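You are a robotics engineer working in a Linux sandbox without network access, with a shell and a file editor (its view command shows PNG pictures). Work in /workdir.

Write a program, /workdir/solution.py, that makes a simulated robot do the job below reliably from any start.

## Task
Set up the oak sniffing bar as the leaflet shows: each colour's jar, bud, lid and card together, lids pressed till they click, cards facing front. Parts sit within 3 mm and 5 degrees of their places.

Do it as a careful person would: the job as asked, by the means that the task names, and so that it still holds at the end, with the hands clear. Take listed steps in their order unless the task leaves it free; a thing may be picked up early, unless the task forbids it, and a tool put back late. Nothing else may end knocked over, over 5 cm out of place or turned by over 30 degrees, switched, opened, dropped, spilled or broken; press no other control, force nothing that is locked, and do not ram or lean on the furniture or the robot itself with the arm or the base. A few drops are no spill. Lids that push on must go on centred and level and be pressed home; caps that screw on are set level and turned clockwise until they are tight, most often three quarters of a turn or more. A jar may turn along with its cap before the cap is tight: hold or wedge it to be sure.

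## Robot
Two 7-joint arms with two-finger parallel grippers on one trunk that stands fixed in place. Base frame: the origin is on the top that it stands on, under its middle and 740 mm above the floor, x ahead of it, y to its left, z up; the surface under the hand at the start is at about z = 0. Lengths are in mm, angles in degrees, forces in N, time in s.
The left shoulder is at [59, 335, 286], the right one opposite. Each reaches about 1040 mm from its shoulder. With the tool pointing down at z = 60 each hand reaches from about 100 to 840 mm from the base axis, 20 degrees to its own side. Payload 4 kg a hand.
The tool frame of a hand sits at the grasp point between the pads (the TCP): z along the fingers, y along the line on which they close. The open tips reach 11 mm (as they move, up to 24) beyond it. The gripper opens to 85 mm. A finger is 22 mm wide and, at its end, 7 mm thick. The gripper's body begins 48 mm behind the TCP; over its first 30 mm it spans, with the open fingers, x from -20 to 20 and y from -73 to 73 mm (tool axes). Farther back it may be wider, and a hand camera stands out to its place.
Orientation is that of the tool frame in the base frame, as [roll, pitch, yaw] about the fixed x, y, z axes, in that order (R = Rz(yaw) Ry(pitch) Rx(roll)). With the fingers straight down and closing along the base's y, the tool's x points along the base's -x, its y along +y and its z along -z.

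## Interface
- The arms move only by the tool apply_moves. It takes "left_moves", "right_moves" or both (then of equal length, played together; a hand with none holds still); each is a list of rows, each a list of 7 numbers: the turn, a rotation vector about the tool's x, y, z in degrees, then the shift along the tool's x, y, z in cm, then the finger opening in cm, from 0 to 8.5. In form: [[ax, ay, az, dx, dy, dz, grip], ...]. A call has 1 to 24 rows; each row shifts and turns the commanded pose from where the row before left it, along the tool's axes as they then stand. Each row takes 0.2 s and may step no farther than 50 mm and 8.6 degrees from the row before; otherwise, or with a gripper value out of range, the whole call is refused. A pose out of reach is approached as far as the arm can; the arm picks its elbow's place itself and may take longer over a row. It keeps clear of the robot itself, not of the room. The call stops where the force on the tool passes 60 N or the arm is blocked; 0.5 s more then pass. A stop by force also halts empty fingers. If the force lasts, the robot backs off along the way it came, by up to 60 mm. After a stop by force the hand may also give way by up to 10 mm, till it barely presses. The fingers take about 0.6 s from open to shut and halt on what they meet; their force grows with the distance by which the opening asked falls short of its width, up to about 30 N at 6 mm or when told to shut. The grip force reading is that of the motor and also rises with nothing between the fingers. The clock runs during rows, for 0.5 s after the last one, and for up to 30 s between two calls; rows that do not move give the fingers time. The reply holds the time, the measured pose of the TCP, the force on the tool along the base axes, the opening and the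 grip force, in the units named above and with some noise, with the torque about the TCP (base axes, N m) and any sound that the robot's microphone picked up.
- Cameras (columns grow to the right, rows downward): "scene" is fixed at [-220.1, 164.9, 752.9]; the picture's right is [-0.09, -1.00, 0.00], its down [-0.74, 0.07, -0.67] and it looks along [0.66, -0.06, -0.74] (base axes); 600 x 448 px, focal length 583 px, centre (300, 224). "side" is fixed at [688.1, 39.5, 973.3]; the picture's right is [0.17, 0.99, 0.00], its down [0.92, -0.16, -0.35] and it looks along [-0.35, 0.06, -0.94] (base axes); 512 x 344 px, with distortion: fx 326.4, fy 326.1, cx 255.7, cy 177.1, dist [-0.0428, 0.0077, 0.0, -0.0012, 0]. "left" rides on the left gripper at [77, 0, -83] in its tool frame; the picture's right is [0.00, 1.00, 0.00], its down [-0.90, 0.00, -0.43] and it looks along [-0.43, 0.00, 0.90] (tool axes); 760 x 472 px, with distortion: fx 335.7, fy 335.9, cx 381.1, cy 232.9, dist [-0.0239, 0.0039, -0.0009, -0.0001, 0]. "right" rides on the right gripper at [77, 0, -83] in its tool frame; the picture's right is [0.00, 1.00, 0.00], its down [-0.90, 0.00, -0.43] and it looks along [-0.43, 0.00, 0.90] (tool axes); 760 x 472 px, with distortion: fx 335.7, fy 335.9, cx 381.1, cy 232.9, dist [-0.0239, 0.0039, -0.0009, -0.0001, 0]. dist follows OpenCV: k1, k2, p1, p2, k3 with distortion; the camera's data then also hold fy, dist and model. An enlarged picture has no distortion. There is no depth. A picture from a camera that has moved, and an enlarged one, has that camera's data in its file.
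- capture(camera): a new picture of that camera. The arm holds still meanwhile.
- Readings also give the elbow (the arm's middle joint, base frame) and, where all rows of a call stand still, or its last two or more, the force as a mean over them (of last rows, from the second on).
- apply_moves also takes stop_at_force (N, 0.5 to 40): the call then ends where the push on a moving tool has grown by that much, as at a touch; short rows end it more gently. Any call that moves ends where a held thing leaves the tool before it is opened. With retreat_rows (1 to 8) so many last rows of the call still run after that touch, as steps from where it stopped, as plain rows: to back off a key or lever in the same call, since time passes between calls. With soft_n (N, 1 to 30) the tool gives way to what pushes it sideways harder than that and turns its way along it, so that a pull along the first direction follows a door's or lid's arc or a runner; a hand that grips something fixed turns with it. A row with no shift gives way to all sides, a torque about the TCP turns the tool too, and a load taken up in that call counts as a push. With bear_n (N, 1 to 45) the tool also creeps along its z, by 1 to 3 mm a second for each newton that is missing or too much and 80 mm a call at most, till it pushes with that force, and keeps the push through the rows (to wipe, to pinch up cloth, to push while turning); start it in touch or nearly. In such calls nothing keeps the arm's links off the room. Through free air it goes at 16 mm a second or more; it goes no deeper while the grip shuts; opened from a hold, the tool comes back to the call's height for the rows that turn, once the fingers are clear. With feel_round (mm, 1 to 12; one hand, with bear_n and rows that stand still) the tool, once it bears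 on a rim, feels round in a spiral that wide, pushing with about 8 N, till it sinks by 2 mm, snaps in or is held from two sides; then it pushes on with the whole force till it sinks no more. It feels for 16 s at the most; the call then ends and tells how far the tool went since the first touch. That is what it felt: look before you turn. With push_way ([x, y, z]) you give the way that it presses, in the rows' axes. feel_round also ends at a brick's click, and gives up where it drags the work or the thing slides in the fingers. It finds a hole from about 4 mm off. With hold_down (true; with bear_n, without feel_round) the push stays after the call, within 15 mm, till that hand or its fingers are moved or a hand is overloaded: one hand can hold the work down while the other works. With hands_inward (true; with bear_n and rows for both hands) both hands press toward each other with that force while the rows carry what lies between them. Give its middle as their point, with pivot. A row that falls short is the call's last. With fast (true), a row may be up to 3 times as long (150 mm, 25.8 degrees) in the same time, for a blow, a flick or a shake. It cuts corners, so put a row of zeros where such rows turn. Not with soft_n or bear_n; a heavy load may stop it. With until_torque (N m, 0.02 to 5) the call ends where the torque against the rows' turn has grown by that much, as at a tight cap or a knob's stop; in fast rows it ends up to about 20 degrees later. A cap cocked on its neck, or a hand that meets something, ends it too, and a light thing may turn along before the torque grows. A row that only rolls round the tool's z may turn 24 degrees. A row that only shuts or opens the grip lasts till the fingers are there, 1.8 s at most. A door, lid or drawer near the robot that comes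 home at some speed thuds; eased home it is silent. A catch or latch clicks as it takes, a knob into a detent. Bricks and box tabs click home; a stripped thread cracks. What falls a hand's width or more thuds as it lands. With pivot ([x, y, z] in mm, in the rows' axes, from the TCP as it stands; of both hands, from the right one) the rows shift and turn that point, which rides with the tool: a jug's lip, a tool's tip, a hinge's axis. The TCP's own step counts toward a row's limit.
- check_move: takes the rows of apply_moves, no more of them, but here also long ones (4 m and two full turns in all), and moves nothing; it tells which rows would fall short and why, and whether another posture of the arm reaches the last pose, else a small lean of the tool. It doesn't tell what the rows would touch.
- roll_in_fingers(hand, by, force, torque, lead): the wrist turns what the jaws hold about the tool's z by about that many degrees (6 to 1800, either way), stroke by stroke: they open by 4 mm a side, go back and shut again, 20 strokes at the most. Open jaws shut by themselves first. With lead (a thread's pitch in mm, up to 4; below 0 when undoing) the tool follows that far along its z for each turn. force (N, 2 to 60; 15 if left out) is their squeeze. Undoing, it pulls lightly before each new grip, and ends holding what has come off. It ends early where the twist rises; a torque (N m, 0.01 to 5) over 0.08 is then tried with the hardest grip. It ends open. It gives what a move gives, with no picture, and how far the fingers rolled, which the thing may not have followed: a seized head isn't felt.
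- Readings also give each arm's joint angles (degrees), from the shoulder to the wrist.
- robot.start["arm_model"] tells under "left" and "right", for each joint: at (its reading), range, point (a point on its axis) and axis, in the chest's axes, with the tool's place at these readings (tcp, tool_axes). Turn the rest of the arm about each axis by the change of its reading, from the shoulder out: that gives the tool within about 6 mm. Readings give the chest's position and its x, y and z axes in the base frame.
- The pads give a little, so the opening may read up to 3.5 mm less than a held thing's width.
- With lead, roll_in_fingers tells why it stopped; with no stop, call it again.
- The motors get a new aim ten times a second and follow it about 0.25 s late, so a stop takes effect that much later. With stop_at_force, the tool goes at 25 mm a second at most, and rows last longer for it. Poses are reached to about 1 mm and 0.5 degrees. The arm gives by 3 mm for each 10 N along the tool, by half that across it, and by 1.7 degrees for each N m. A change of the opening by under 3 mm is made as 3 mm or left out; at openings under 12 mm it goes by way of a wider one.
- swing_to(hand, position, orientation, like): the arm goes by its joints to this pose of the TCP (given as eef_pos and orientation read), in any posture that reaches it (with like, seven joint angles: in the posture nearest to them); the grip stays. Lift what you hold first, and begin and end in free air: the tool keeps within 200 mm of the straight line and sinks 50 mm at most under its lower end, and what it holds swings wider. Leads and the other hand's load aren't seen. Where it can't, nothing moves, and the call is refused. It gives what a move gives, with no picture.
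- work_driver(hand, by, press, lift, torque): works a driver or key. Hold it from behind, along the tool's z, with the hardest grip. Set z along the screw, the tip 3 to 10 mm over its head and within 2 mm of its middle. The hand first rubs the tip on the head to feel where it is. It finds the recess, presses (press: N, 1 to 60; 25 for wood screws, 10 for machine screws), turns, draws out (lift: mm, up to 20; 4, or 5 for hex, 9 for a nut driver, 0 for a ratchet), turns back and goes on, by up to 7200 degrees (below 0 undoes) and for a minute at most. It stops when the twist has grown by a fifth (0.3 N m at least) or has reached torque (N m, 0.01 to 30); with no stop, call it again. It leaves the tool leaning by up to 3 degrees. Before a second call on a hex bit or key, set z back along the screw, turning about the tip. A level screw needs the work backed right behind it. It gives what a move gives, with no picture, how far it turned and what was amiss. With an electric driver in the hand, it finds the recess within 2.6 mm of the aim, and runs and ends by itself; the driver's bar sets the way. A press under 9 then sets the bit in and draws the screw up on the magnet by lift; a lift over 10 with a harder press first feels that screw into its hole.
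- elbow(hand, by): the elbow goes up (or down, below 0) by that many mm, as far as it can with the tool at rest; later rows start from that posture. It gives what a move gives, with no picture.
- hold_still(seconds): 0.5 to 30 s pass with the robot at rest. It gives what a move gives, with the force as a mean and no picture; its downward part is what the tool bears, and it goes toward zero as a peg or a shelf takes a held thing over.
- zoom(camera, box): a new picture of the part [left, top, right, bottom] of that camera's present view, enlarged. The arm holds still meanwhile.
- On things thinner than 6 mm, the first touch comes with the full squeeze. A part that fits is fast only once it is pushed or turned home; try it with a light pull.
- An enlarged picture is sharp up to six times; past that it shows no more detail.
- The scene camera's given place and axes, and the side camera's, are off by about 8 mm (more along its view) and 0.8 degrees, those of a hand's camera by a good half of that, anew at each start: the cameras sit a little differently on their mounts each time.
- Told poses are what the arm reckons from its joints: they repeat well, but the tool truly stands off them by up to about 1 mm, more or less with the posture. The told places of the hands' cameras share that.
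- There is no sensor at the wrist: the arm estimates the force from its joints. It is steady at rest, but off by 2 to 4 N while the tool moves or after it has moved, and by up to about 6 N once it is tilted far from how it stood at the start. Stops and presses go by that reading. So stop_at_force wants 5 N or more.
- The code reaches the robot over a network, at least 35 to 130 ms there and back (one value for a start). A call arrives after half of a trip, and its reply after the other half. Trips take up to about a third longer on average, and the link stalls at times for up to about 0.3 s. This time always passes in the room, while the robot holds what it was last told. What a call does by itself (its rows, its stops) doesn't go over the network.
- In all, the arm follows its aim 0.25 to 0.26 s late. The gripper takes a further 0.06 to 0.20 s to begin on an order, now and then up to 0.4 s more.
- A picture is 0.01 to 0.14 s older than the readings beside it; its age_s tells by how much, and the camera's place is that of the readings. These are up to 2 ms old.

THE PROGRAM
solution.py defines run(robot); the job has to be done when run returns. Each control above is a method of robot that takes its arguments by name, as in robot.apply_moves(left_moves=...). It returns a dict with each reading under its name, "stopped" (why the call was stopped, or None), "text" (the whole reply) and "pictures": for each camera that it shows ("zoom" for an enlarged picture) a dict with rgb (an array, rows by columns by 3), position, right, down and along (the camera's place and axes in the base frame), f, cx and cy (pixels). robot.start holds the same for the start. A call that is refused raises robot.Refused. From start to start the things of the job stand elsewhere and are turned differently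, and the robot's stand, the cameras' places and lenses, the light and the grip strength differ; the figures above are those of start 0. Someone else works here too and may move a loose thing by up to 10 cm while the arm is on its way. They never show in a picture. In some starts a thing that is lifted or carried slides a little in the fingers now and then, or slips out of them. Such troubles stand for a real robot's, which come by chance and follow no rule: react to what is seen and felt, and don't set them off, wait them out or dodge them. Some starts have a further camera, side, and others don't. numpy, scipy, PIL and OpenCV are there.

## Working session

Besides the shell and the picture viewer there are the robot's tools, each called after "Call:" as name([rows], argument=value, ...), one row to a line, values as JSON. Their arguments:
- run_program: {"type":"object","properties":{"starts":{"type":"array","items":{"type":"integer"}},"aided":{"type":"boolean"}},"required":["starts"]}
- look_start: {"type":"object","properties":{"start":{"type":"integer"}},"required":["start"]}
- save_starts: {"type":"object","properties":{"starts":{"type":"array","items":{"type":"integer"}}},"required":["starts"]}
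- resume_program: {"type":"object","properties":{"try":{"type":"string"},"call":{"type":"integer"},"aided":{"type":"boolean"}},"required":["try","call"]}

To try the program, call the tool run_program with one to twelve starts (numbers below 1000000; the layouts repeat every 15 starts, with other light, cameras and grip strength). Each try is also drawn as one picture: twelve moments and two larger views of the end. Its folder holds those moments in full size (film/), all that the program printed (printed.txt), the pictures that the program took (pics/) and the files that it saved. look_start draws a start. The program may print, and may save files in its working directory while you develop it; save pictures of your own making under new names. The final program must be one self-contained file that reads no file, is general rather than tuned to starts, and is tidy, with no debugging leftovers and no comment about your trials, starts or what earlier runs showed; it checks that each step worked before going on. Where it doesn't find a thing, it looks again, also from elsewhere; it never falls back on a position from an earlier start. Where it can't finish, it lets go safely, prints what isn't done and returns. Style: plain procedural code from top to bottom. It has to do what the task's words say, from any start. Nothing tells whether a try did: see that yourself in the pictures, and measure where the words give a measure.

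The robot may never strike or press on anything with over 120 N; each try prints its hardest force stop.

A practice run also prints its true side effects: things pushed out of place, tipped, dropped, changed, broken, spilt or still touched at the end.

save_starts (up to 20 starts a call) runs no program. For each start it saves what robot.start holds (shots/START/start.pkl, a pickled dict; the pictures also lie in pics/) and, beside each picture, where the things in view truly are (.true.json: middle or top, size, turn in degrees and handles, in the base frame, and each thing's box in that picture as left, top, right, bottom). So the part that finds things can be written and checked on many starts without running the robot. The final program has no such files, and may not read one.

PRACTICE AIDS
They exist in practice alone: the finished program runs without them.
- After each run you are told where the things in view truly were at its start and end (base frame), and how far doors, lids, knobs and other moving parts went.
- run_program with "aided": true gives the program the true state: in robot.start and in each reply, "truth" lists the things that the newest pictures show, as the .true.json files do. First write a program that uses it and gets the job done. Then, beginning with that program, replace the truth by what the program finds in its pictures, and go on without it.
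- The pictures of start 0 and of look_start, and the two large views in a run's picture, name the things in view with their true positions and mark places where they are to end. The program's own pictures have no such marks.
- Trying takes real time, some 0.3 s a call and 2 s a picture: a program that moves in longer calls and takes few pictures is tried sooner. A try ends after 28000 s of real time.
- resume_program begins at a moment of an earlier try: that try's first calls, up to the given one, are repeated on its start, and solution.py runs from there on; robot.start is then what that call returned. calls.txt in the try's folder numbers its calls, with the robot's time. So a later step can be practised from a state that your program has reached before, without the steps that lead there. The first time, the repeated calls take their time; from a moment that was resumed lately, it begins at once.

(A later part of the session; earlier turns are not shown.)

```bash
cd /workdir && cat dev/p3*.py
```

```text
# ---------------------------------------------------------------- pictures

def band(values, low, high, blur):
    return np.clip(np.minimum(values - low, high - values) / (2 * blur) + 0.5, 0, 1)


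def balanced(rgb):
    """The picture divided by the colour of its grey surfaces."""
    for limit in (0.3, 0.15, 0.1):
        few = rgb[::4, ::4].reshape(-1, 3)
        value = few.max(1)
        grey = (np.ptp(few, axis=1) < limit * value) & (value > 0.4 * np.percentile(value, 90))
        if grey.any():
            rgb = rgb / np.median(few[grey], axis=0)
    return rgb


def tint_maps(rgb):
    """How much each pixel looks like each of the tints."""
    hue, saturation, value = cv2.split(cv2.cvtColor(rgb, cv2.COLOR_RGB2HSV))
    return np.dstack([band(hue, *hues, 2) * band(saturation, *saturations, 0.07) * band(value, least, 99, 0.04)
                      for hues, saturations, least, _ in TINTS.values()])


def view_of(picture, hand):
    """A picture without distortion, with its camera as it was told."""
    lens = np.array([[picture["f"], 0, picture["cx"] - 0.5], [0, picture.get("fy", picture["f"]), picture["cy"] - 0.5],
                     [0, 0, 1]])
    rgb = picture["rgb"]
    if "dist" in picture:
        rgb = cv2.undistort(rgb, lens, np.array(picture["dist"]))
    soft = cv2.GaussianBlur(balanced(rgb.astype(np.float32)), (0, 0), 0.8)
    told = pose_of(picture["position"], np.array([picture["right"], picture["down"], picture["along"]]).T)
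    return SimpleNamespace(soft=soft, tints=tint_maps(soft), lens=lens, told=told, hand=hand)


def camera(view):
    return compose(view.told, S.mount[view.hand])


def pixels(view, local):
    """Where points of the camera's frame lie in the picture."""
    return local[..., :2] / np.maximum(local[..., 2:], 1) * view.lens[[0, 1], [0, 1]] + view.lens[:2, 2]


def project(view, points):
    return pixels(view, to_local(camera(view), points))


def sample(picture, uv):
    return cv2.remap(picture, uv.astype(np.float32), None, cv2.INTER_LINEAR)


# ---------------------------------------------------------------- finding things

def frame(x, y, z, half_x, half_y, step):
    """Points round a level rectangle."""
    xs, ys = (np.linspace(-half, half, int(2 * half / step) + 2) for half in (half_x, half_y))
    return np.vstack([lattice(xs, (-half_y, half_y), [z]), lattice((-half_x, half_x), ys[1:-1], [z])]) + (x, y, 0)


def pattern(kind, colour):
    """Groups of points on and round a thing, each with a tint that speaks for it or against it, and a weight."""
    if kind == "bar":
        labels = [(frame(station(c), -49, 27, 31, 6.5, 14), c, 0.17) for c in COLOURS]
        top, around = lattice(np.linspace(-143, 143, 7), (-30, 12, 55), [26]), frame(0, 0, 13, 170, 82, 50)
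        return labels + [(top, "oak", 0.5), (around, "oak", -0.5)]
    if kind == "leaflet":
        drawings = np.linspace((-178, 206, 0), (-114, 192, 0), 6), np.linspace((-75, 68, 0), (25, 38, 0), 6)
        paper = lattice(np.linspace(-190, 190, 9), (18, 150), [0]), lattice((-105, 200), (50, 90), [0])
        groups = [(frame(126, 68, 0, 62, 21, 21), "amber", 0.4), (np.vstack(drawings), "amber", 0.4),
                  (lattice((-52, -42), (108, 120), [0]), "green", 0.1),
                  (lattice((14, 26), (80, 92), [0]), "purple", 0.1), (np.vstack(paper), "oak", -1)]
        return [(to_world(LEAFLET_FACE, points), tint, weight) for points, tint, weight in groups]
    if kind == "holder":
        around = frame(0, 0, 13, 62, 66, 20)
        return [(frame(0, 0, 26, 42, 46, 15), "oak", 0.7), (around, "oak", -0.7), (around, "white", 0.3)]
    if kind == "jar":
        return [(np.vstack([circle(6, 12, 4), circle(20, 12, 12)]), colour, 1), (circle(38, 14), colour, -1)]
    if kind == "lid":
        return [(np.vstack([circle(19, 14, 12), circle(25.5, 14, 12)]), colour, 1),
                (circle(6, 13, 6), colour, -0.5), (circle(35, 9), colour, -0.7)]
    if kind == "bud":
        tint = "amber" if colour == "orange" else colour
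        inner, outer = circle(1, 10, 16) * (13.5, 8, 1), circle(1, 10, 24) * (20, 14, 1)
        return [(np.vstack([inner * (0.4, 0.4, 1), inner]), tint, 1), (outer, tint, -0.6),
                (circle(27, 10), tint, -0.4), (circle(30, 10), "oak", -0.3)]
    if kind == "flat":
        heading, text = (lattice(xs, np.linspace(-22, 22, 7), [3]) for xs in ((16, 22, 28, 34), (-36, -22, -8, 4)))
        weights = (0.2, 0.2) if colour == "bright" else (0.5, -0.5)
        return [(frame(0, 0, 3, 55.7, 33.2, 12), colour, 0.6), (frame(0, 0, 3, 60, 37.5, 12), colour, -1),
                (heading, colour, weights[0]), (text, colour, weights[1])]
    return [(lattice(np.linspace(-32, 32, 9), [-1.4], (90, 112)), colour, 0.6),
            (lattice((-32.5, 32.5), [-1.4], np.linspace(70, 110, 5)), colour, 0.4),
            (lattice(np.linspace(-32, 32, 9), [-1.4], [122]), colour, -0.6),
            (lattice((-39, 39), [-1.4], np.linspace(70, 110, 5)), colour, -0.6)]


def unhidden(view, kind, colour, z):
    """The view's tints, blank where other things lie that could be taken for this one."""
    tints = view.tints.copy()
    ignore = [(kind, colour), ("robot", None)]
    if colour in COLOURS:
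        ignore += [(k, c) for k in SEATS for c in COLOURS if c != colour]
    if z > BAR_TOP - 5:
        ignore += [("bar", None), ("holder", None)]
    for middle, half, radius in solids(ignore):
        corners = lattice(*[(-h, h) for h in half])[:, None] + circle(radius + 3, 0, 8)
        outline = project(view, to_world(middle, corners.reshape(-1, 3))).clip(-9000, 9000).astype(np.int32)
        blank = cv2.fillConvexPoly(np.zeros(tints.shape[:2], np.uint8), cv2.convexHull(outline), 1)
        tints[blank > 0] = 0
    return tints


def scores(view, tints, groups, places):
    """How well a pattern at each of many poses agrees with the view; 1 is the best."""
    eye, total = camera(view), 0
    turns = axes(eye).T @ Rotation.from_euler("ZYX", places[:, 3:], degrees=True).as_matrix()
    for points, tint, weight in groups:
        uv = pixels(view, points @ turns.swapaxes(1, 2) + to_local(eye, places[:, None, :3]))
        total = total + weight * sample(tints[..., list(TINTS).index(tint)], uv).mean(1)
    return total


def locate(view, kind, colour, z, near=(300, 0), reach=680, ruled_out=()):
    """The best score for a thing in the view, away from the places that are ruled out, and its pose there."""
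    groups, tints, eye = pattern(kind, colour), unhidden(view, kind, colour, z), camera(view)
    step, turns, _ = SEARCH[kind]
    guesses = []
    for points, tint, _ in groups[:3 if kind == "bar" else 1]:
        rows, columns = np.nonzero(tints[::2, ::2, list(TINTS).index(tint)] > 0.5)
        rays = np.c_[2 * columns, 2 * rows, np.ones(len(rows))] @ np.linalg.inv(view.lens).T @ axes(eye).T
        spots = eye[:3] + rays * (z + points[0, 2] - eye[2]) / np.minimum(rays[:, 2:], -0.01)
        spots = np.unique(np.round(spots[:, :2] / step), axis=0) * step
        for yaw in turns:
            middles = spots - to_world(pose(0, 0, 0, yaw), points[0])[:2]
            guesses.append(np.c_[middles, np.tile((z, yaw, 0, 0), (len(middles), 1))])
    places = np.vstack(guesses)
    places = places[np.linalg.norm(places[:, :2] - near[:2], axis=1) < reach]
    for other in ruled_out:
        places = places[np.linalg.norm(places[:, :2] - other[:2], axis=1) > 100]
    if kind == "card":
        bearing = np.degrees(np.arctan2(eye[1] - places[:, 1], eye[0] - places[:, 0]))
        places = places[np.abs(wrap(bearing - places[:, 3] + 90)) < 70]
    if not len(places):
        return 0, None
    moves = lattice(*[(-1, 0, 1)] * 3) @ [pose(step), pose(0, step), pose(0, 0, 0, turns.step * (len(turns) > 1))]
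    for shrink in (2, 3, 5, 8, 14, 0):
        batches = np.array_split(places, len(places) // 9000 + 1)
        values = np.concatenate([scores(view, tints, groups, batch) for batch in batches])
        places = places[np.argsort(-values)[:40]]
        if shrink:
            places = np.unique((places[:, None] + moves / shrink).reshape(-1, 6), axis=0)
    return values.max(), places[0]


def refine(views, kind, colour, place, spread):
    """The best score for a thing near a place, at any height and tilt, and its pose there."""
    dice, groups, places = np.random.default_rng(0), pattern(kind, colour), place[None]
    for shrink in 0.85 ** np.arange(22):
        places = np.vstack([places, dice.choice(places, 2000) + dice.normal(0, spread, (2000, 6)) * shrink])
        values = np.mean([scores(view, view.tints, groups, places) for view in views], axis=0)
        places = places[np.argsort(-values)[:25]]
    return values.max(), places[0]


# ---------------------------------------------------------------- measuring by edges

def path(corners, step=4):
    """Points along straight lines through the corners."""
    corners = np.array(corners, float)
    pieces = [np.linspace(a, b, int(np.linalg.norm(b - a) / step) + 2)[:-1] for a, b in zip(corners, corners[1:])]
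    return np.vstack(pieces + [corners[-1:]])


def sides(x, y, z, half_x, half_y):
    """The four sides of a level rectangle, anticlockwise from its front."""
    corners = np.array([(-1, -1, 0), (1, -1, 0), (1, 1, 0), (-1, 1, 0)]) * (half_x, half_y, 0) + (x, y, z)
    return [path([a, b]) for a, b in zip(corners, np.roll(corners, -1, 0))]


def arc(radius, z, middle, half):
    a = np.radians(middle + np.linspace(-half, half, int(abs(half) / 3) + 2))
    return np.c_[radius * np.cos(a), radius * np.sin(a), np.full(len(a), z)]


def edges(kind, colour, eye):
    """Lines where a tint ends, for an eye in the thing's frame; seen from above, the tint is on their left."""
    if kind == "bar":
        far = eye[1] > -62, eye[0] < 150, eye[1] < 62, eye[0] > -150
        outline = [(side, "oak") for side, sharp in zip(sides(0, 0, BAR_TOP, 150, 62), far) if sharp]
        return outline + [(side, c) for c in COLOURS for side in sides(station(c), -49, 26.8, 34, 9)]
    if kind == "flat":
        return [(side, colour) for side in sides(0, 0, 3, 56.8, 34.25)]
    if kind == "card":
        x = 35 if eye[0] > 0 else -35
        front, back = (path([(x, y, 2), (x, y, 115), (-x, y, 115)], 3)[::1 if x * y > 0 else -1] for y in (-1.4, 1.4))
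        ends = [path([(end, -0.8, z), (end, 0.8, z)], 0.15)[::end // 35] for end, z in ((x, 0), (x, 115), (-x, 115))]
        return [(line, "white") for line in [front, *ends, back][:5 if eye[1] < 5 else 4]]
    if kind == "bud":
        radii, middle = np.array([16.5, 10, 9.5]), (0, 0, 9.5)
        x, y, z = (eye - middle) / radii
        facing = pose(0, 0, 0, *np.degrees([np.arctan2(y, x), np.arctan2(np.hypot(x, y), z)]))
        return [(to_world(facing, arc(1, 0.1, 0, 180)) * radii + middle, "amber" if colour == "orange" else colour)]
    near = np.degrees(np.arctan2(eye[1], eye[0]))
    wall = np.degrees(np.arccos(28 / max(np.hypot(*eye[:2]), 30))) - 3
    if kind == "jar":
        return [(arc(24.8, 1.5, near, wall), colour), (arc(23.9, 19.7, near + 180, 75), colour),
                (arc(22, 52, near, 40), colour)]
    return [(arc(27.8, 0, near, wall), colour), (arc(27.9, 14.2, near + 180, 175 - wall), colour),
            (arc(17.7, 14.7, near, -60), colour)]


def edge_points(view, place, kind, colour):
    """For each edge: its points in the thing's frame, the outward normals in the picture, and its tint."""
    for line, tint in edges(kind, colour, to_local(place, camera(view)[:3])):
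        along = np.diff(project(view, to_world(place, line)), axis=0)
        normals = along[:, ::-1] * (-1, 1) / (np.linalg.norm(along, axis=1, keepdims=True) + 1e-9)
        points = (line[1:] + line[:-1]) / 2
        shown = (to_world(place, points)[:, 2] > BAR_TOP + 3) | (kind != "card")
        if shown.any():
            yield points[shown], normals[shown], tint


def drops(view, uv, normals, tint):
    """How steeply the tint falls off along the normals, and whether it is there on the inner side."""
    fall = (sample(view.soft, uv - normals) - sample(view.soft, uv + normals)) @ TINTS[tint][3]
    within = np.all((uv > 8) & (uv < np.array(view.soft.shape[1::-1]) - 8), axis=-1)
    return np.maximum(fall, 0), within & (sample(view.tints[..., list(TINTS).index(tint)], uv - 2 * normals) > 0.3)


def align(view, kind, colour, place, shifts):
    """The place, shifted by that one of the shifts which lays its edges best on those of the view."""
    total, eye = 0, camera(view)
    for points, normals, tint in edge_points(view, place, kind, colour):
        uv = pixels(view, to_local(eye, to_world(place, points + shifts[:, None])))
        fall, valid = drops(view, uv, normals, tint)
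        total = total + (np.sqrt(np.minimum(fall, 0.5)) * valid).sum(1)
    return compose(place, pose(*shifts[total.argmax()]))


def trace(view, place, kind, colour, reach):
    """Looks across a thing's edges; tells points of them, where they are seen, the normals there, and weights."""
    found, offsets = [], np.arange(-reach - 2, reach + 2.1, 0.5)
    for points, normals, tint in edge_points(view, place, kind, colour):
        uv = project(view, to_world(place, points))
        fall, valid = drops(view, uv[:, None] + offsets[:, None] * normals[:, None], normals[:, None], tint)
        best = (fall * valid * (3 - np.abs(offsets) / reach))[:, 4:-4].argmax(1)[:, None] + np.arange(9)
        fall, valid = np.take_along_axis(fall, best, 1), np.take_along_axis(valid, best, 1)
        peak = np.maximum(fall - fall.max(1, keepdims=True) / 2, 1e-9)
        seen = uv + normals * np.average(offsets[best], axis=1, weights=peak)[:, None]
        found.append(np.c_[points, seen, normals, np.clip(fall[:, 4] / 0.04 - 1, 0, 1) * valid[:, 4]])
    found = np.vstack(found)
    return np.split(found[found[:, 7] > 0], (3, 5, 7), axis=1)


def fit(views, kind, colour, place, spread, reaches=(5, 3, 2), mount_spread=(0,) * 6):
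    """The pose near a place whose edges agree best with the views, and how many points of them agree.

    The spreads tell how far the pose, in its own frame, and the camera's mount may be off.
    """
    spreads = np.r_[spread, mount_spread].astype(float)
    scale, mount = np.diag(spreads)[spreads > 0], S.mount[views[0].hand]

    def moved(values):
        change = values @ scale
        S.mount[views[0].hand] = mount + change[6:]
        return compose(place, change[:6])

    def misses(values):
        now = moved(values)
        return np.concatenate([((project(view, to_world(now, points)) - seen) * normals * weights).sum(1) / reach
                               for view, (points, seen, normals, weights) in zip(views, traces)])

    def costs(values):
        miss = misses(values)
        return np.r_[np.sign(miss) * np.sqrt(np.log1p((5 * miss) ** 2)), values]

    values = np.zeros(len(scale))
    for reach in reaches:
        traces = [trace(view, moved(values), kind, colour, reach) for view in views]
        values = least_squares(costs, values, ftol=1e-4, max_nfev=20).x
    return moved(values), np.sum(np.abs(misses(values)) < 0.4)


# ---------------------------------------------------------------- looking

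def look(hand):
    return view_of(command("capture", camera=hand)["pictures"][hand], hand)


def look_closer(view, place):
    """An enlarged view of the part of a view round a place."""
    u, v = np.clip(project(view, place[:3]), 90, np.array(view.soft.shape[1::-1]) - 90).astype(int).tolist()
    reply = command("zoom", camera=view.hand, box=[u - 90, v - 90, u + 90, v + 90])
    return view_of(reply["pictures"]["zoom"], view.hand)


def look_down(place, height, yaws=range(0, 360, 30)):
    """A list with a view from above the place; it is empty if no hand gets there."""
    try:
        return [look(approach([pose(*place[:2], height, yaw) for yaw in yaws], 85, 0, [])[0])]
    except Trouble:
        return []


def look_round(lookouts):
    """Yields views of the table from those lookouts that the hands can reach."""
    for hand in usable_hands():
        for x, y, z, yaw in lookouts:
            if travel(hand, pose(x, SIDE[hand] * y, z, SIDE[hand] * yaw)):
                yield look(hand)


def sightings(views, kind, colour, z, ruled_out=()):
    """The poses at which the views show a thing, first the one on which they agree best."""
    enough = SEARCH[kind][2]
    found = [locate(view, kind, colour, z, ruled_out=ruled_out) for view in views]
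    found = [(score, place) for score, place in found if score > 0.8 * enough]
    votes = [(score + sum(s * s for s, p in found if np.linalg.norm((p - place)[:2]) < 30), place)
             for score, place in found if score > enough]
    return [place for _, place in sorted(votes, key=lambda vote: -vote[0])]


def find(views, kind, colour, z=0):
    """Finds a thing in the views, and adds views from other lookouts for as long as it is not seen."""
    more = look_round(MORE_LOOKOUTS + LOOKOUTS)
    while not (seen := sightings(views, kind, colour, z)):
        if (view := next(more, None)) is None:
            raise Trouble(f"no view shows the {kind}")
        views.append(view)
    S.places[kind, colour] = seen[0]


def look_at_front(place):
    return look_down(compose(place, pose(0, -70)), 230, place[3] + np.array([90, 70, 110, 50, 130]))


def round_the_holder(views):
    """Yields views from all sides of each thing that looks like the card holder, and from other lookouts."""
    visited = []
    for lookouts in ([], MORE_LOOKOUTS, [], [], LOOKOUTS, []):
        for place in sightings(views, "holder", None, 0, visited)[:1]:
            visited.append(place)
            for turn in (0, 180, 90, 270):
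                yield from look_at_front(place + pose(0, 0, 0, turn))
        yield from look_round(lookouts)


def find_cards(views, wanted):
    """Finds the cards in their holder by their printed fronts; a wanted one tells from where to look at all."""
    colours = [colour for colour in COLOURS if ("card", colour) not in S.done]
    for thing in [("holder", None)] + [("card", colour) for colour in colours]:
        S.places.pop(thing, None)
    more = round_the_holder(views)
    while not (seen := [place for c in wanted for place in sightings(views, "card", c, CARD_IN_HOLDER)]):
        if (view := next(more, None)) is None:
            raise Trouble("no view shows the cards")
        views.append(view)
    views += look_at_front(seen[0])
    for colour in colours:
        with suppress(Trouble):
            find(views, "card", colour, CARD_IN_HOLDER)
    near = [p for (kind, _), p in S.places.items() if kind == "card" and np.linalg.norm((p - seen[0])[:2]) < 100]
    S.places["holder", None] = pose(*np.mean(near or seen[:1], axis=0)[:2], 0, seen[0][3])


def calibrate(hand):
    """Finds how the hand's camera sits on its mount, from views of the bar with the hand turned and shifted."""
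    bar, views = S.places["bar", None], []
    for x, z, turns in ((0, 320, (-90, 90)), (-85, 170, (120, 0, -120)), (85, 170, (-120, 0, 120))):
        for turn in turns:
            above = to_world(bar, (x, -25, z))
            if travel(hand, pose(*above, 180 + polar(hand, above)[1] + turn)):
                views.append(look(hand))
    if len(views) < 3:
        raise Trouble(f"the {hand} hand cannot look at the bar")
    bar = max((locate(view, "bar", None, 0) for view in views[:2]), key=lambda found: found[0])[1]
    for some in (views[:2], views):
        bar, agreeing = fit(some, "bar", None, bar, (10, 10, 0, 3, 0, 0), (20, 14, 10, 6, 4), (5, 5, 8, 0.5, 0.5, 0.5))
    if agreeing < 100 * len(views):
        raise Trouble(f"the {hand} camera's views of the bar do not agree")
    S.places["bar", None] = bar


def survey():
    for hand in SIDE:
        lift(hand, 430 - hand_pose(hand)[2], 40)
    for hand in SIDE:
        unwind(hand)
    views = list(look_round(LOOKOUTS))
    find(views, "bar", None)
    find(views, "leaflet", None)
    for hand in usable_hands():
        calibrate(hand)
    find(views, "leaflet", None)
    find_cards(views, COLOURS)
    for kind, z in (("lid", 0), ("jar", 0), ("bud", TRAY_FLOOR)):
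        for colour in COLOURS:
            find(views, kind, colour, z)


def measure(view, kind, colour, place, reach):
    """The exact pose of a part that stands within so many mm of the place, or None."""
    shifts = np.arange(-reach, reach + 0.1, 0.75)
    if kind == "bud":
        score, place = locate(view, kind, colour, place[2], place, reach)
        if score < 0.75:
            return None
        return fit([view], kind, colour, place, (3, 3, 0, 10, 0, 0), (9, 9))[0]
    if kind == "card":
        place = align(view, kind, colour, place, lattice([0], shifts, [0]))
        place, agreeing = fit([view], kind, colour, place, (3, 5, 0, 3, 0, 3), (14, 8, 4, 3, 2))
    else:
        place = align(view, kind, colour, place, lattice(shifts, shifts, [0]))
        place, agreeing = fit([view], kind, colour, place, (3, 3, 0.3, 0, 0, 0))
    return place if agreeing >= AGREEING[kind] else None


def spot(view, kind, colour):
    """Measures a loose part at its last place, or where the view shows it now."""
    last = S.places[kind, colour]
    if kind == "flat":
        return refine([view], kind, colour, last, (2, 2, 0, 1, 0, 0))[1]
    place = measure(view, kind, colour, last, 14)
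    if place is None and kind != "card":
        score, place = locate(view, kind, colour, last[2], last, 130)
        place = measure(view, kind, colour, place, 40) if score > 0.5 else None
    if place is None:
        raise Trouble("it is not where it was")
    if kind in ROUND:
        place[2:4] = last[2:4]
    elif kind == "card":
        place[:2] = to_world(place, (0, 0, 10))[:2]
    else:
        place[3] = last[3] + wrap(2 * (place[3] - last[3])) / 2
    return pose(*place[:4])


def refit_bar(view):
    """Measures the bar in a close view, which also takes up the arm's own error in this posture."""
    place, agreeing = fit([view], "bar", None, S.places["bar", None] * (1, 1, 0, 1, 0, 0), (2, 2, 0.5, 0.7, 0.2, 0.2),
                          (12, 8, 5, 3, 2))
    if agreeing < AGREEING["bar"]:
        find([], "bar", None)
        raise Trouble("the bar has moved")
    S.places["bar", None] = place


def refit_load(view, colour):
    """Measures how the held part sits in the fingers, starting from how it was taken."""
    kind, now = S.load[view.hand][0], hand_pose(view.hand)
    place = compose(now, S.first_grasp)
    if kind == "card":
        place, agreeing = fit([view], kind, colour, place, (2, 0.5, 1.5, 0.5, 0.5, 0.5), (16, 8, 4, 3, 2))
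    else:
        place = compose(place, pose(0, 0, 0, now[3] - place[3]))
        place = align(view, kind, colour, place, lattice(np.arange(-6, 6.1, 0.5), (-1, 0, 1), np.arange(-9, 4, 0.5)))
        place, agreeing = fit([view], kind, colour, place, (3, 1, 3, 0, 0.5, 0))
    if agreeing >= AGREEING[kind]:
        S.load[view.hand] = kind, compose(inverse(now), place)


def floor_patch(view, colour):
    """Points above a jar's floor, in the frame of the bud's seat, and the logarithm of the view's brightness there."""
    grid = np.arange(-24, 24.1, 0.3)
    points = lattice(grid, grid, [12.5]).reshape(len(grid), len(grid), 3)
    return points, np.log(sample(view.soft, project(view, to_world(seat("bud", colour), points))).sum(2) + 0.05)


def oval(points, half_x, half_y):
    """Below 1 for points within a level oval."""
    return np.hypot(points[..., 0] / half_x, points[..., 1] / half_y)


def holds_bud(view, colour):
    """Tells a bud in its jar from the jar's smooth floor by its rough surface."""
    points, patch = floor_patch(view, colour)
    rough = np.abs(cv2.GaussianBlur(patch, (0, 0), 2) - cv2.GaussianBlur(patch, (0, 0), 6.7))
    return np.median(rough[oval(points, 13, 8) < 1]) > 0.018


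def bud_in_jar(view, colour):
    """The pose at which a bud's tapered outline best covers what is rough on a jar's floor, in its seat's frame."""
    points, patch = floor_patch(view, colour)
    rough = np.hypot(*np.gradient(patch))
    rough = cv2.morphologyEx(rough, cv2.MORPH_CLOSE, cv2.getStructuringElement(cv2.MORPH_ELLIPSE, (5, 5)))
    floor = oval(points, 18.7, 18.7) < 1
    level = np.sqrt(np.prod(np.percentile(rough[floor], (30, 75))))
    votes, found = (np.minimum(rough / level, 2) - 1) * floor, []
    for yaw in range(360):
        x, y, _ = to_local(pose(0, 0, 0, yaw), points).transpose(2, 0, 1)
        outline = band(np.linalg.norm([x / 16.8, y / (10 - x / 15)], 2.5, axis=0), -1, 1, 0.1)
        sums = cv2.filter2D(votes, -1, outline, borderType=cv2.BORDER_CONSTANT)
        found.append((sums.max(), *points.reshape(-1, 3)[sums.argmax(), :2], 0, wrap(2 * yaw) / 2))
    return pose(*max(found)[1:])


def top_offset(view, colour):
    """How far the white top edge of a card in its slot stands behind the slot's middle."""
    slot = seat("card", colour)
    along, across = np.arange(4, 33, 2) * np.sign(to_local(slot, camera(view)[:3])[0]), np.arange(-14, 12, 0.25)
    points = to_world(slot, lattice(along, across, [HEIGHT["card"]])).reshape(len(along), len(across), 3)
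    white = np.percentile(sample(view.soft, project(view, points)).min(2), 10, axis=0)
    rise = white[6:] - white[:-6]
    return across[rise.argmax() + 3] + WIDTH["card"] / 2 if rise.max() > 0.25 else np.inf


def find_fallen(colour):
    """Looks for a card that has fallen over and lies flat or leans on something; tells the tint it shows, or None."""
    faces, found = (colour, "bright"), []
    for face in faces:
        S.places.pop(("flat", face), None)
    views = look_down(hand_pose(S.active), 260) + list(look_round(LOOKOUTS))
    for face in faces:
        visited = []
        while len(visited) < 2 and (seen := sightings(views, "flat", face, BAR_TOP, visited)):
            visited.append(seen[0])
            if close := [view for yaw in (0, 120, 240) for view in look_down(seen[0], 210, range(yaw, yaw + 90, 30))]:
                found.append((*refine(close, "flat", face, seen[0], (15, 15, 15, 15, 20, 12)), face))
    for score, place, face in sorted(found, key=lambda entry: -entry[0]):
        if score > 0.65 and (level := axes(place)[2, 2]) > 0.5:
            S.places["flat", face] = pose(*place[:2], max(place[2], 0), place[3]) if level > 0.99 else place
            return face
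    return None


def find_again(kind, colour):
    """Looks for a part in its seat, round the place where the hand last was, all over the table, and on the bar."""
    if kind == "card":
        slot = seat(kind, colour)
        if any(locate(view, kind, colour, slot[2], slot, 15)[0] > SEARCH[kind][2] for view in look_at_front(slot)):
            return S.done.add((kind, colour))
        return find_cards(list(look_round(LOOKOUTS)), [colour])
    views = look_down(hand_pose(S.active), 260)
    for view in look_down(seat(kind, colour), 150):
        refit_bar(view)
        if kind == "bud" and holds_bud(view, colour):
            return S.done.add((kind, colour))
        if kind in ROUND and (place := measure(view, kind, colour, seat(kind, colour), 12)) is not None:
            S.places[kind, colour] = place
            return
    try:
        find(views, kind, colour)
    except Trouble:
        find(views, kind, colour, BAR_TOP)
```

```bash
cd /workdir && cat dev/p4*.py
```

```text
# ---------------------------------------------------------------- taking a part

def tips_below(opening, pitch):
    """How far the lowest corner of the fingertips lies below the TCP."""
    return finger_reach(opening) * np.cos(np.radians(pitch)) + 11 * abs(np.sin(np.radians(pitch)))


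def grasps(kind, place):
    """Hand poses that hold a thing standing at this place."""
    turns = range(0, 360, 15) if kind in ROUND else (0, 180)
    height, along = TIP_HEIGHT[kind], (0, -20, 20) if kind == "flat" else (0,)
    tips = [pose(x, 0, max(height, min(height, 2.5) + 11 * abs(np.sin(np.radians(pitch)))), turn, pitch)
            for x in along for pitch in (0, 10, 20, 30, -10) for turn in turns]
    return [compose(compose(place, tip), pose(0, 0, finger_reach(WIDTH[kind]))) for tip in tips]


def holds(hand, kind):
    """Whether the fingers bear on a part; a bud is held too lightly for that to be felt on the way."""
    return kind == "bud" or abs(reading(hand, "finger_gap") - WIDTH[kind]) < 3 and reading(hand, "finger_force") > 0.3


def check_hold(hand):
    if not holds(hand, S.load[hand][0]):
        raise Trouble("it has slipped out of the fingers")


def reach_for(kind, colour):
    """Brings an open hand right over a part, following it if it was moved; tells the hand and the grip's pose."""
    part = kind, colour
    ignore = [(kind, other) for other in COLOURS] if kind == "card" else [part]
    for _ in range(5):
        place = S.places[part]
        if kind != "flat" and abs(place[2] - BAR_TOP) < 5:
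            ignore = [part, ("bar", None), ("holder", None)]
        hands = [hand for hand in usable_hands() if kind == "flat" or polar(hand, seat(*part))[0] > 255]
        hand, goal = approach(grasps(kind, place), OPEN[kind], 90, ignore, hands)
        grasp = compose(inverse(goal), place)
        for _ in range(2):
            S.places[part] = spot(look(hand), kind, colour)
            if np.linalg.norm((S.places[part] - place)[:3]) > 12 or abs(wrap(S.places[part][3] - place[3])) > 20:
                break
            goal = compose(S.places[part], inverse(grasp))
            settle(hand, raised(goal, HEIGHT[kind] - TIP_HEIGHT[kind] + 16))
        else:
            return hand, goal
    raise Trouble("it does not stay in its place")


def feel_ground(hand, goal):
    """Lowers the open fingers on both sides of a bud until they touch; tells the height of what it lies on."""
    lower(hand, goal[2] - 14, 6, 3)
    ground = hand_pose(hand)[2] - tips_below(S.opening[hand], goal[4])
    return ground + TRAY_FLOOR - TRAY_RIM if abs(ground - TRAY_RIM) < 2 else ground


def keeps_hold(hand):
    """Raises a pinched bud a little and waits; tells whether the fingers still bear on it."""
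    shift(hand, raised(hand_pose(hand), 5), 3)
    command("hold_still", seconds=3)
    return reading(hand, "finger_force") > 0.45


def pinch(hand, ground):
    """Lines a bud up gently, and grips it a little tighter each time until it holds; tells the hand's pose.

    On its sloping shoulders the squeeze is hardly felt, so there it ends a few steps after the first touch.
    Once a bud has slipped out of that grip, buds are taken by their sides.
    """
    goal, (height, widest, narrowest), touches = hand_pose(hand), S.bud_grip, 0
    shift(hand, raised(goal, 4.5), 4)
    set_opening(hand, 28, 24.8, 27.2, 24, 27.2, 23.2, 26.4, 22.4, 26)
    lean = abs(goal[4]) / (12 if S.bud_grip == BY_SHOULDERS else 6)
    goal[2] = ground + height - lean + tips_below(widest, goal[4])
    settle(hand, goal, across=1, up=0.3)
    for opening in np.arange(widest, narrowest, -0.125):
        set_opening(hand, opening + 3.2, opening)
        touches += reading(hand, "finger_force") > 0.3 and S.bud_grip == BY_SHOULDERS
        if reading(hand, "finger_force") > 1.15 or touches > 4 or opening < narrowest + 0.13:
            grip = hand_pose(hand)
            if keeps_hold(hand):
                return grip
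            if S.bud_grip == BY_SHOULDERS:
                break
            shift(hand, goal, 2)
            set_opening(hand, 26)
            settle(hand, goal, across=1, up=0.3)
    S.bud_grip = BY_SIDES
    raise Trouble("it slips out of the fingers")


def fetch(kind, colour):
    """Picks a part up; tells with which hand."""
    hand, goal = reach_for(kind, colour)
    place = S.places[kind, colour]
    if kind == "bud":
        ground = feel_ground(hand, goal)
        if ground > place[2] + 7:
            S.awkward.append((hand, goal))
            raise Trouble("the fingers met something")
        if abs(ground - place[2]) > 2:
            place[2] = ground
            lift(hand, 30)
            hand, goal = reach_for(kind, colour)
            place, ground = S.places[kind, colour], feel_ground(hand, goal)
        place[2] = ground
        S.origin = pinch(hand, ground)
    else:
        if lower(hand, goal[2], 8) > 3:
            S.awkward.append((hand, goal))
            raise Trouble("the fingers met something")
        set_opening(hand, 0)
        if not holds(hand, kind):
            raise Trouble("the grip missed")
        S.origin = hand_pose(hand)
    S.first_grasp = compose(inverse(S.origin), place)
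    if kind in ("bud", "flat"):
        S.first_grasp[[1, 3]] = 0, 180 * round(S.first_grasp[3] / 180)
    S.load[hand] = kind, S.first_grasp
    del S.places[kind, colour]
    S.lifted.add((kind, colour))
    lift(hand, 40)
    check_hold(hand)
    return hand


def hand_over(giver, colour, face):
    """Passes a card that is held by its edges to the other hand, which takes it by its top; tells that hand."""
    taker = "left" if giver == "right" else "right"
    meeting = pose(380, 0, 380, 90 * SIDE[taker], -45)
    printed_side = meeting if face == colour else compose(meeting, pose(0, 0, 3, 0, 0, 180))
    for turn in (0, 180):
        offer = compose(compose(meeting, pose(0, 0, 0, turn)), inverse(S.load[giver][1]))
        settle(*approach([offer], WIDTH["flat"], 0, [], [giver]))
        check_hold(giver)
        S.active = taker
        unwind(taker)
        approach([compose(printed_side, pose(130, 0, 15, 0, 90))], 36, 0, [], [taker])
        views, ends = [look(taker)], (printed_side, compose(printed_side, pose(0, 0, 0, 180)))
        upright, upside_down = (refine(views, "flat", colour, end, (2, 5, 5, 1, 7, 2))[0] for end in ends)
        if upright > max(upside_down, 0.6):
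            break
    else:
        raise Trouble("its heading is not seen")
    place = fit(views, "flat", colour, printed_side, (3, 3, 3, 3, 6, 2), (14, 8, 4, 3, 2))[0]
    card = compose(place, pose(-HEIGHT["card"] / 2, 0, 1.5, -90, 0, -90))
    before = approach([compose(grip, pose(0, 0, 55)) for grip in grasps("card", card)[:2]], 36, 0, [], [taker])[1]
    settle(taker, before)
    grip = compose(before, pose(0, 0, -55))
    shift(taker, grip, 10, stop_at_force=8)
    set_opening(taker, 0)
    if not holds(taker, "card"):
        set_opening(taker, 36)
        shift(taker, before)
        raise Trouble("the other hand's grip missed")
    S.first_grasp = compose(inverse(grip), card)
    S.load[giver], S.load[taker] = None, ("card", S.first_grasp)
    S.origin = compose(pose(*S.origin[:2]), inverse(S.first_grasp))
    set_opening(giver, 85)
    shift(giver, compose(hand_pose(giver), pose(0, 0, 70)))
    park(giver)
    return taker


# ---------------------------------------------------------------- setting a part in

def aim(hand, kind, colour, height):
    """Brings the held part to so much above its seat, by pictures that show both; tells the hand's pose at the seat."""
    for _ in range(5):
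        check_hold(hand)
        view = look(hand)
        refit_bar(view)
        if kind != "bud":
            refit_load(view, colour)
        now, target = compose(hand_pose(hand), S.load[hand][1]), seat(kind, colour)
        if kind in ROUND:
            target[3] = now[3]
        elif kind == "bud":
            target[3] += 180 * round(wrap(now[3] - target[3]) / 180)
        goal = compose(target, inverse(S.load[hand][1]))
        error = raised(target, height) - now
        if np.hypot(*error[:2]) < 0.6 and abs(error[2]) < 3 and abs(wrap(error[3])) < 0.5:
            break
        settle(hand, raised(goal, height), S.load[hand][1][:3], 0.4)
    return goal


def carry(hand, kind, colour):
    turns = range(0, 360, 15) if kind in ROUND else (0, 180) if kind == "bud" else (0,)
    options = [compose(seat(kind, colour) + pose(0, 0, 0, turn), inverse(S.load[hand][1])) for turn in turns]
    approach(options, WIDTH[kind], ENTRY[kind] + 45, [(other, colour) for other in SEATS], [hand])


def insert(hand, kind, colour):
    """Lowers the held part onto its seat, at last by feeling round for the way in; tells the hand's pose there."""
    for feel in (False, False, True, True, True):
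        goal = aim(hand, kind, colour, ENTRY[kind] + 8)
        if lower(hand, goal[2] - 4, 8, 3) > 4 + ENTRY[kind] / 2 and feel:
            play(hand, [[0] * 7] * 2, bear_n=6, feel_round=3)
        check_hold(hand)
        if (left := hand_pose(hand)[2] - goal[2]) < ENTRY[kind] / 2:
            return raised(goal, left)
        lift(hand, 10)
    raise Trouble("it does not go in")


def insert_bud(hand, colour):
    """Lowers a bud to just above the jar's floor, or as far as the fingers fit in; tells the hand's pose there."""
    for _ in range(5):
        goal = raised(aim(hand, "bud", colour, ENTRY["bud"] + 8), 1.1)
        if S.bud_grip == BY_SIDES:
            goal[2] = JAR_RIM - 4.5 + tips_below(S.opening[hand], goal[4])
        if lower(hand, goal[2] + 2, 8, 3) < 4:
            return goal
        lift(hand, 10)
    raise Trouble("it does not go in")


def let_go_of_bud(hand, grip):
    """The jar leaves the fingers little room to open, so they narrow again once they are off the bud."""
    settle(hand, grip, across=0.7, up=0.4)
    set_opening(hand, S.opening[hand] + 3.2)
    lift(hand, 3.5)
    set_opening(hand, S.opening[hand] - 3.2)


def let_go_of_card(hand, colour, grip, back):
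    """Rests a card against the back of its slot with a slight lean, and eases the grip before it opens."""
    slot = seat("card", colour)
    leaning = compose(compose(slot, pose(0, back, 0, 0, 0, -1)), compose(inverse(slot), grip))
    shift(hand, raised(leaning, 3), 3)
    shift(hand, leaning, 1.5)
    set_opening(hand, 1.9)
    shift(hand, raised(leaning, -0.6), 1.5)
    set_opening(hand, 30)
    S.checked -= {("card", other) for other in COLOURS}


def put(hand, kind, colour):
    carry(hand, kind, colour)
    grip = insert_bud(hand, colour) if kind == "bud" else insert(hand, kind, colour)
    S.load[hand], S.places[kind, colour] = None, seat(kind, colour)
    if kind == "card":
        let_go_of_card(hand, colour, grip, 0.4)
    elif kind == "bud":
        let_go_of_bud(hand, grip)
    else:
        set_opening(hand, OPEN[kind])
    lift(hand, 60)


def over_jar(colour, aside, height):
    """Upright poses of a shut hand, turned along the bar, with its fingertips so high above a jar's floor."""
    tips = pose(aside, 0, height + finger_reach(0))
    return [compose(seat("bud", colour) + pose(0, 0, 0, turn), tips) for turn in (0, 180)]


def slide_bud(colour, place, depth):
    """Bears lightly on a bud with the shut fingertips, and slides it from this place in its jar to the middle."""
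    hand, goal = approach(over_jar(colour, 0, HEIGHT["bud"] - depth), 0, 45, [(other, colour) for other in SEATS])
    offset = pose(*axes(seat("bud", colour))[:2] @ place[:3])
    start = goal + offset / max(oval(place, *ROOM_IN_JAR), 1)
    settle(hand, raised(start, 20))
    if lower(hand, start[2] + 4, 6, 3) < 3:
        shift(hand, start, 0.7)
    else:
        start[2] = hand_pose(hand)[2]
    shift(hand, start - offset - pose(0, 0, 0, np.clip(place[3], -30, 30)), 1)
    lift(hand, 25, 5)


def centre_bud(colour):
    """Looks into a jar from above, and slides the bud, a little more firmly each time, until it lies in the middle."""
    for effort in np.linspace(0, 1, 10):
        view = look(approach(over_jar(colour, 55, 56), 0, 0, [])[0])
        refit_bar(view)
        place = bud_in_jar(look_closer(view, seat("bud", colour)), colour)
        if np.hypot(*place[:2]) < 1.3 + 0.7 * effort and abs(place[3]) < 2.2 + effort:
            return S.checked.add(("bud", colour))
        slide_bud(colour, place, 1.4 + 1.5 * effort)
    raise Trouble("it does not stay in the middle of its jar")


def straighten(colour):
    """Looks at a card in its slot from the front, and stands it up anew for as long as it tips over."""
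    hand, grip = approach(grasps("card", seat("card", colour)), 30, 45, [("card", colour)])
    grasp = compose(inverse(grip), seat("card", colour))
    for back in (0.8, 1.3, 0, 0.4) * 4:
        shift(hand, compose(compose(seat("card", colour), pose(0, -18, 40)), inverse(grasp)))
        view = look(hand)
        refit_bar(view)
        if abs(top_offset(view, colour)) < 4.6:
            return S.checked.add(("card", colour))
        grip = compose(seat("card", colour), inverse(grasp))
        settle(hand, raised(grip, 35))
        if lower(hand, grip[2], 8) > 3:
            raise Trouble("the fingers met something")
        set_opening(hand, 0)
        if not holds(hand, "card"):
            S.done.remove(("card", colour))
            raise Trouble("it is not in its slot")
        let_go_of_card(hand, colour, raised(grip, hand_pose(hand)[2] - grip[2]), back)
        lift(hand, 40)
    raise Trouble("it does not stay upright")


def sits(view, kind, colour):
    """Tells whether a jar or a lid is in the middle of its seat."""
    place = measure(view, kind, colour, seat(kind, colour), 12)
    if place is None:
        raise Trouble("it is not seen in its seat")
    S.places[kind, colour] = place
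    return np.hypot(*to_local(seat(kind, colour), place[:3])[:2]) < 2.3


def press(colour):
    """Presses a lid down with both fingertips, harder each time, until it clicks."""
    options = [seat("lid", colour) + pose(0, 0, 16 + finger_reach(38), turn) for turn in range(0, 360, 15)]
    hand, goal = approach(options, 38, 30, [(other, colour) for other in SEATS])
    refit_bar(look(hand))
    goal[:2] = seat("lid", colour)[:2]
    settle(hand, raised(goal, 8))
    if 1 < lower(hand, goal[2] - 3, 6, 2) < 6.5:
        for force in (15, 25, 35, 45):
            if S.clicks == 0:
                play(hand, [[0, 0, 0, 0, 0, 0, 3.8]] * 5, bear_n=force)
    lift(hand, 50)
    if S.clicks == 0:
        raise Trouble("it does not click")


# ---------------------------------------------------------------- the job

def set_up(kind, colour):
    """Brings a part from where it is into its seat, and checks it there."""
    if (kind, colour) in S.places:
        hand = fetch(kind, colour)
    elif kind == "card" and (kind, colour) in S.lifted and (face := find_fallen(colour)):
        hand = hand_over(fetch("flat", face), colour, face)
    else:
        return find_again(kind, colour)
    S.clicks = 0
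    put(hand, kind, colour)
    view = look(hand)
    refit_bar(view)
    if kind == "bud" and not holds_bud(view, colour):
        raise Trouble("it is not seen in its jar")
    if kind in ROUND and not sits(view, kind, colour):
        return
    if kind == "lid":
        press(colour)
    del S.places[kind, colour]
    S.done.add((kind, colour))
    if kind == "card":
        straighten(colour)


def free_hand():
    """Sets down what the hand still holds, if it can where it was taken from, opens the fingers and rises."""
    hand = next((hand for hand in SIDE if S.load[hand]), S.active)
    use(hand)
    if S.load[hand] and holds(hand, S.load[hand][0]):
        kind = S.load[hand][0]
        with suppress(Trouble):
            approach([S.origin], WIDTH[kind], 40, [("holder", None), *[("card", colour) for colour in COLOURS]], [hand])
            settle(hand, raised(S.origin, 25))
        lower(hand, S.origin[2] + 2 * (kind == "bud"), 6, 3)
    if S.opening[hand] < OPEN["card"] or S.load[hand]:
        set_opening(hand, min(reading(hand, "finger_gap") + 18, 85))
    S.load[hand] = None
    lift(hand, 60)


def attempt(subject, step, *arguments):
    """Takes a step; after a trouble it says so and frees the hand. Tells whether the step went through."""
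    try:
        step(*arguments)
        return True
    except Trouble as trouble:
        print(f"Trouble with the {subject}: {trouble}")
    with suppress(Trouble):
        free_hand()
    return False


def due(kind, colour):
    """Whether a part is still to be set up and what it rests in or covers is there."""
    needs = {"bud": "jar", "lid": "bud"}
    return (kind, colour) not in S.done and (kind not in needs or (needs[kind], colour) in S.done)


def run(robot):
    S.robot, S.readings, S.active, S.clicks, S.bud_grip = robot, robot.start, "right", 0, BY_SHOULDERS
    S.opening, S.load, S.mount = dict.fromkeys(SIDE, 85), dict.fromkeys(SIDE), dict.fromkeys(SIDE, pose())
    S.places, S.lifted, S.done, S.checked, S.awkward = {}, set(), set(), set(), []
    finish = {"bud": centre_bud, "card": straighten}
    if any(attempt("survey", survey) for _ in range(3)):
        for kind in SEATS:
            for colour in np.repeat(COLOURS, 8).tolist() * 2:
                if due(kind, colour) and not attempt(f"{colour} {kind}", set_up, kind, colour):
                    S.places.pop((kind, colour), None)
            for colour in COLOURS * {"bud": 2, "card": 5}.get(kind, 0):
                if (kind, colour) in S.done - S.checked:
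                    attempt(f"{colour} {kind}", finish[kind], colour)
    attempt("arm", park, S.active)
    for kind in SEATS:
        for colour in COLOURS:
            if (kind, colour) not in S.done:
                print(f"Not done: the {colour} {kind} is not set in")
            elif kind in finish and (kind, colour) not in S.checked:
                print(f"Not done: the {colour} {kind} is set in, but not seen to sit true")
```

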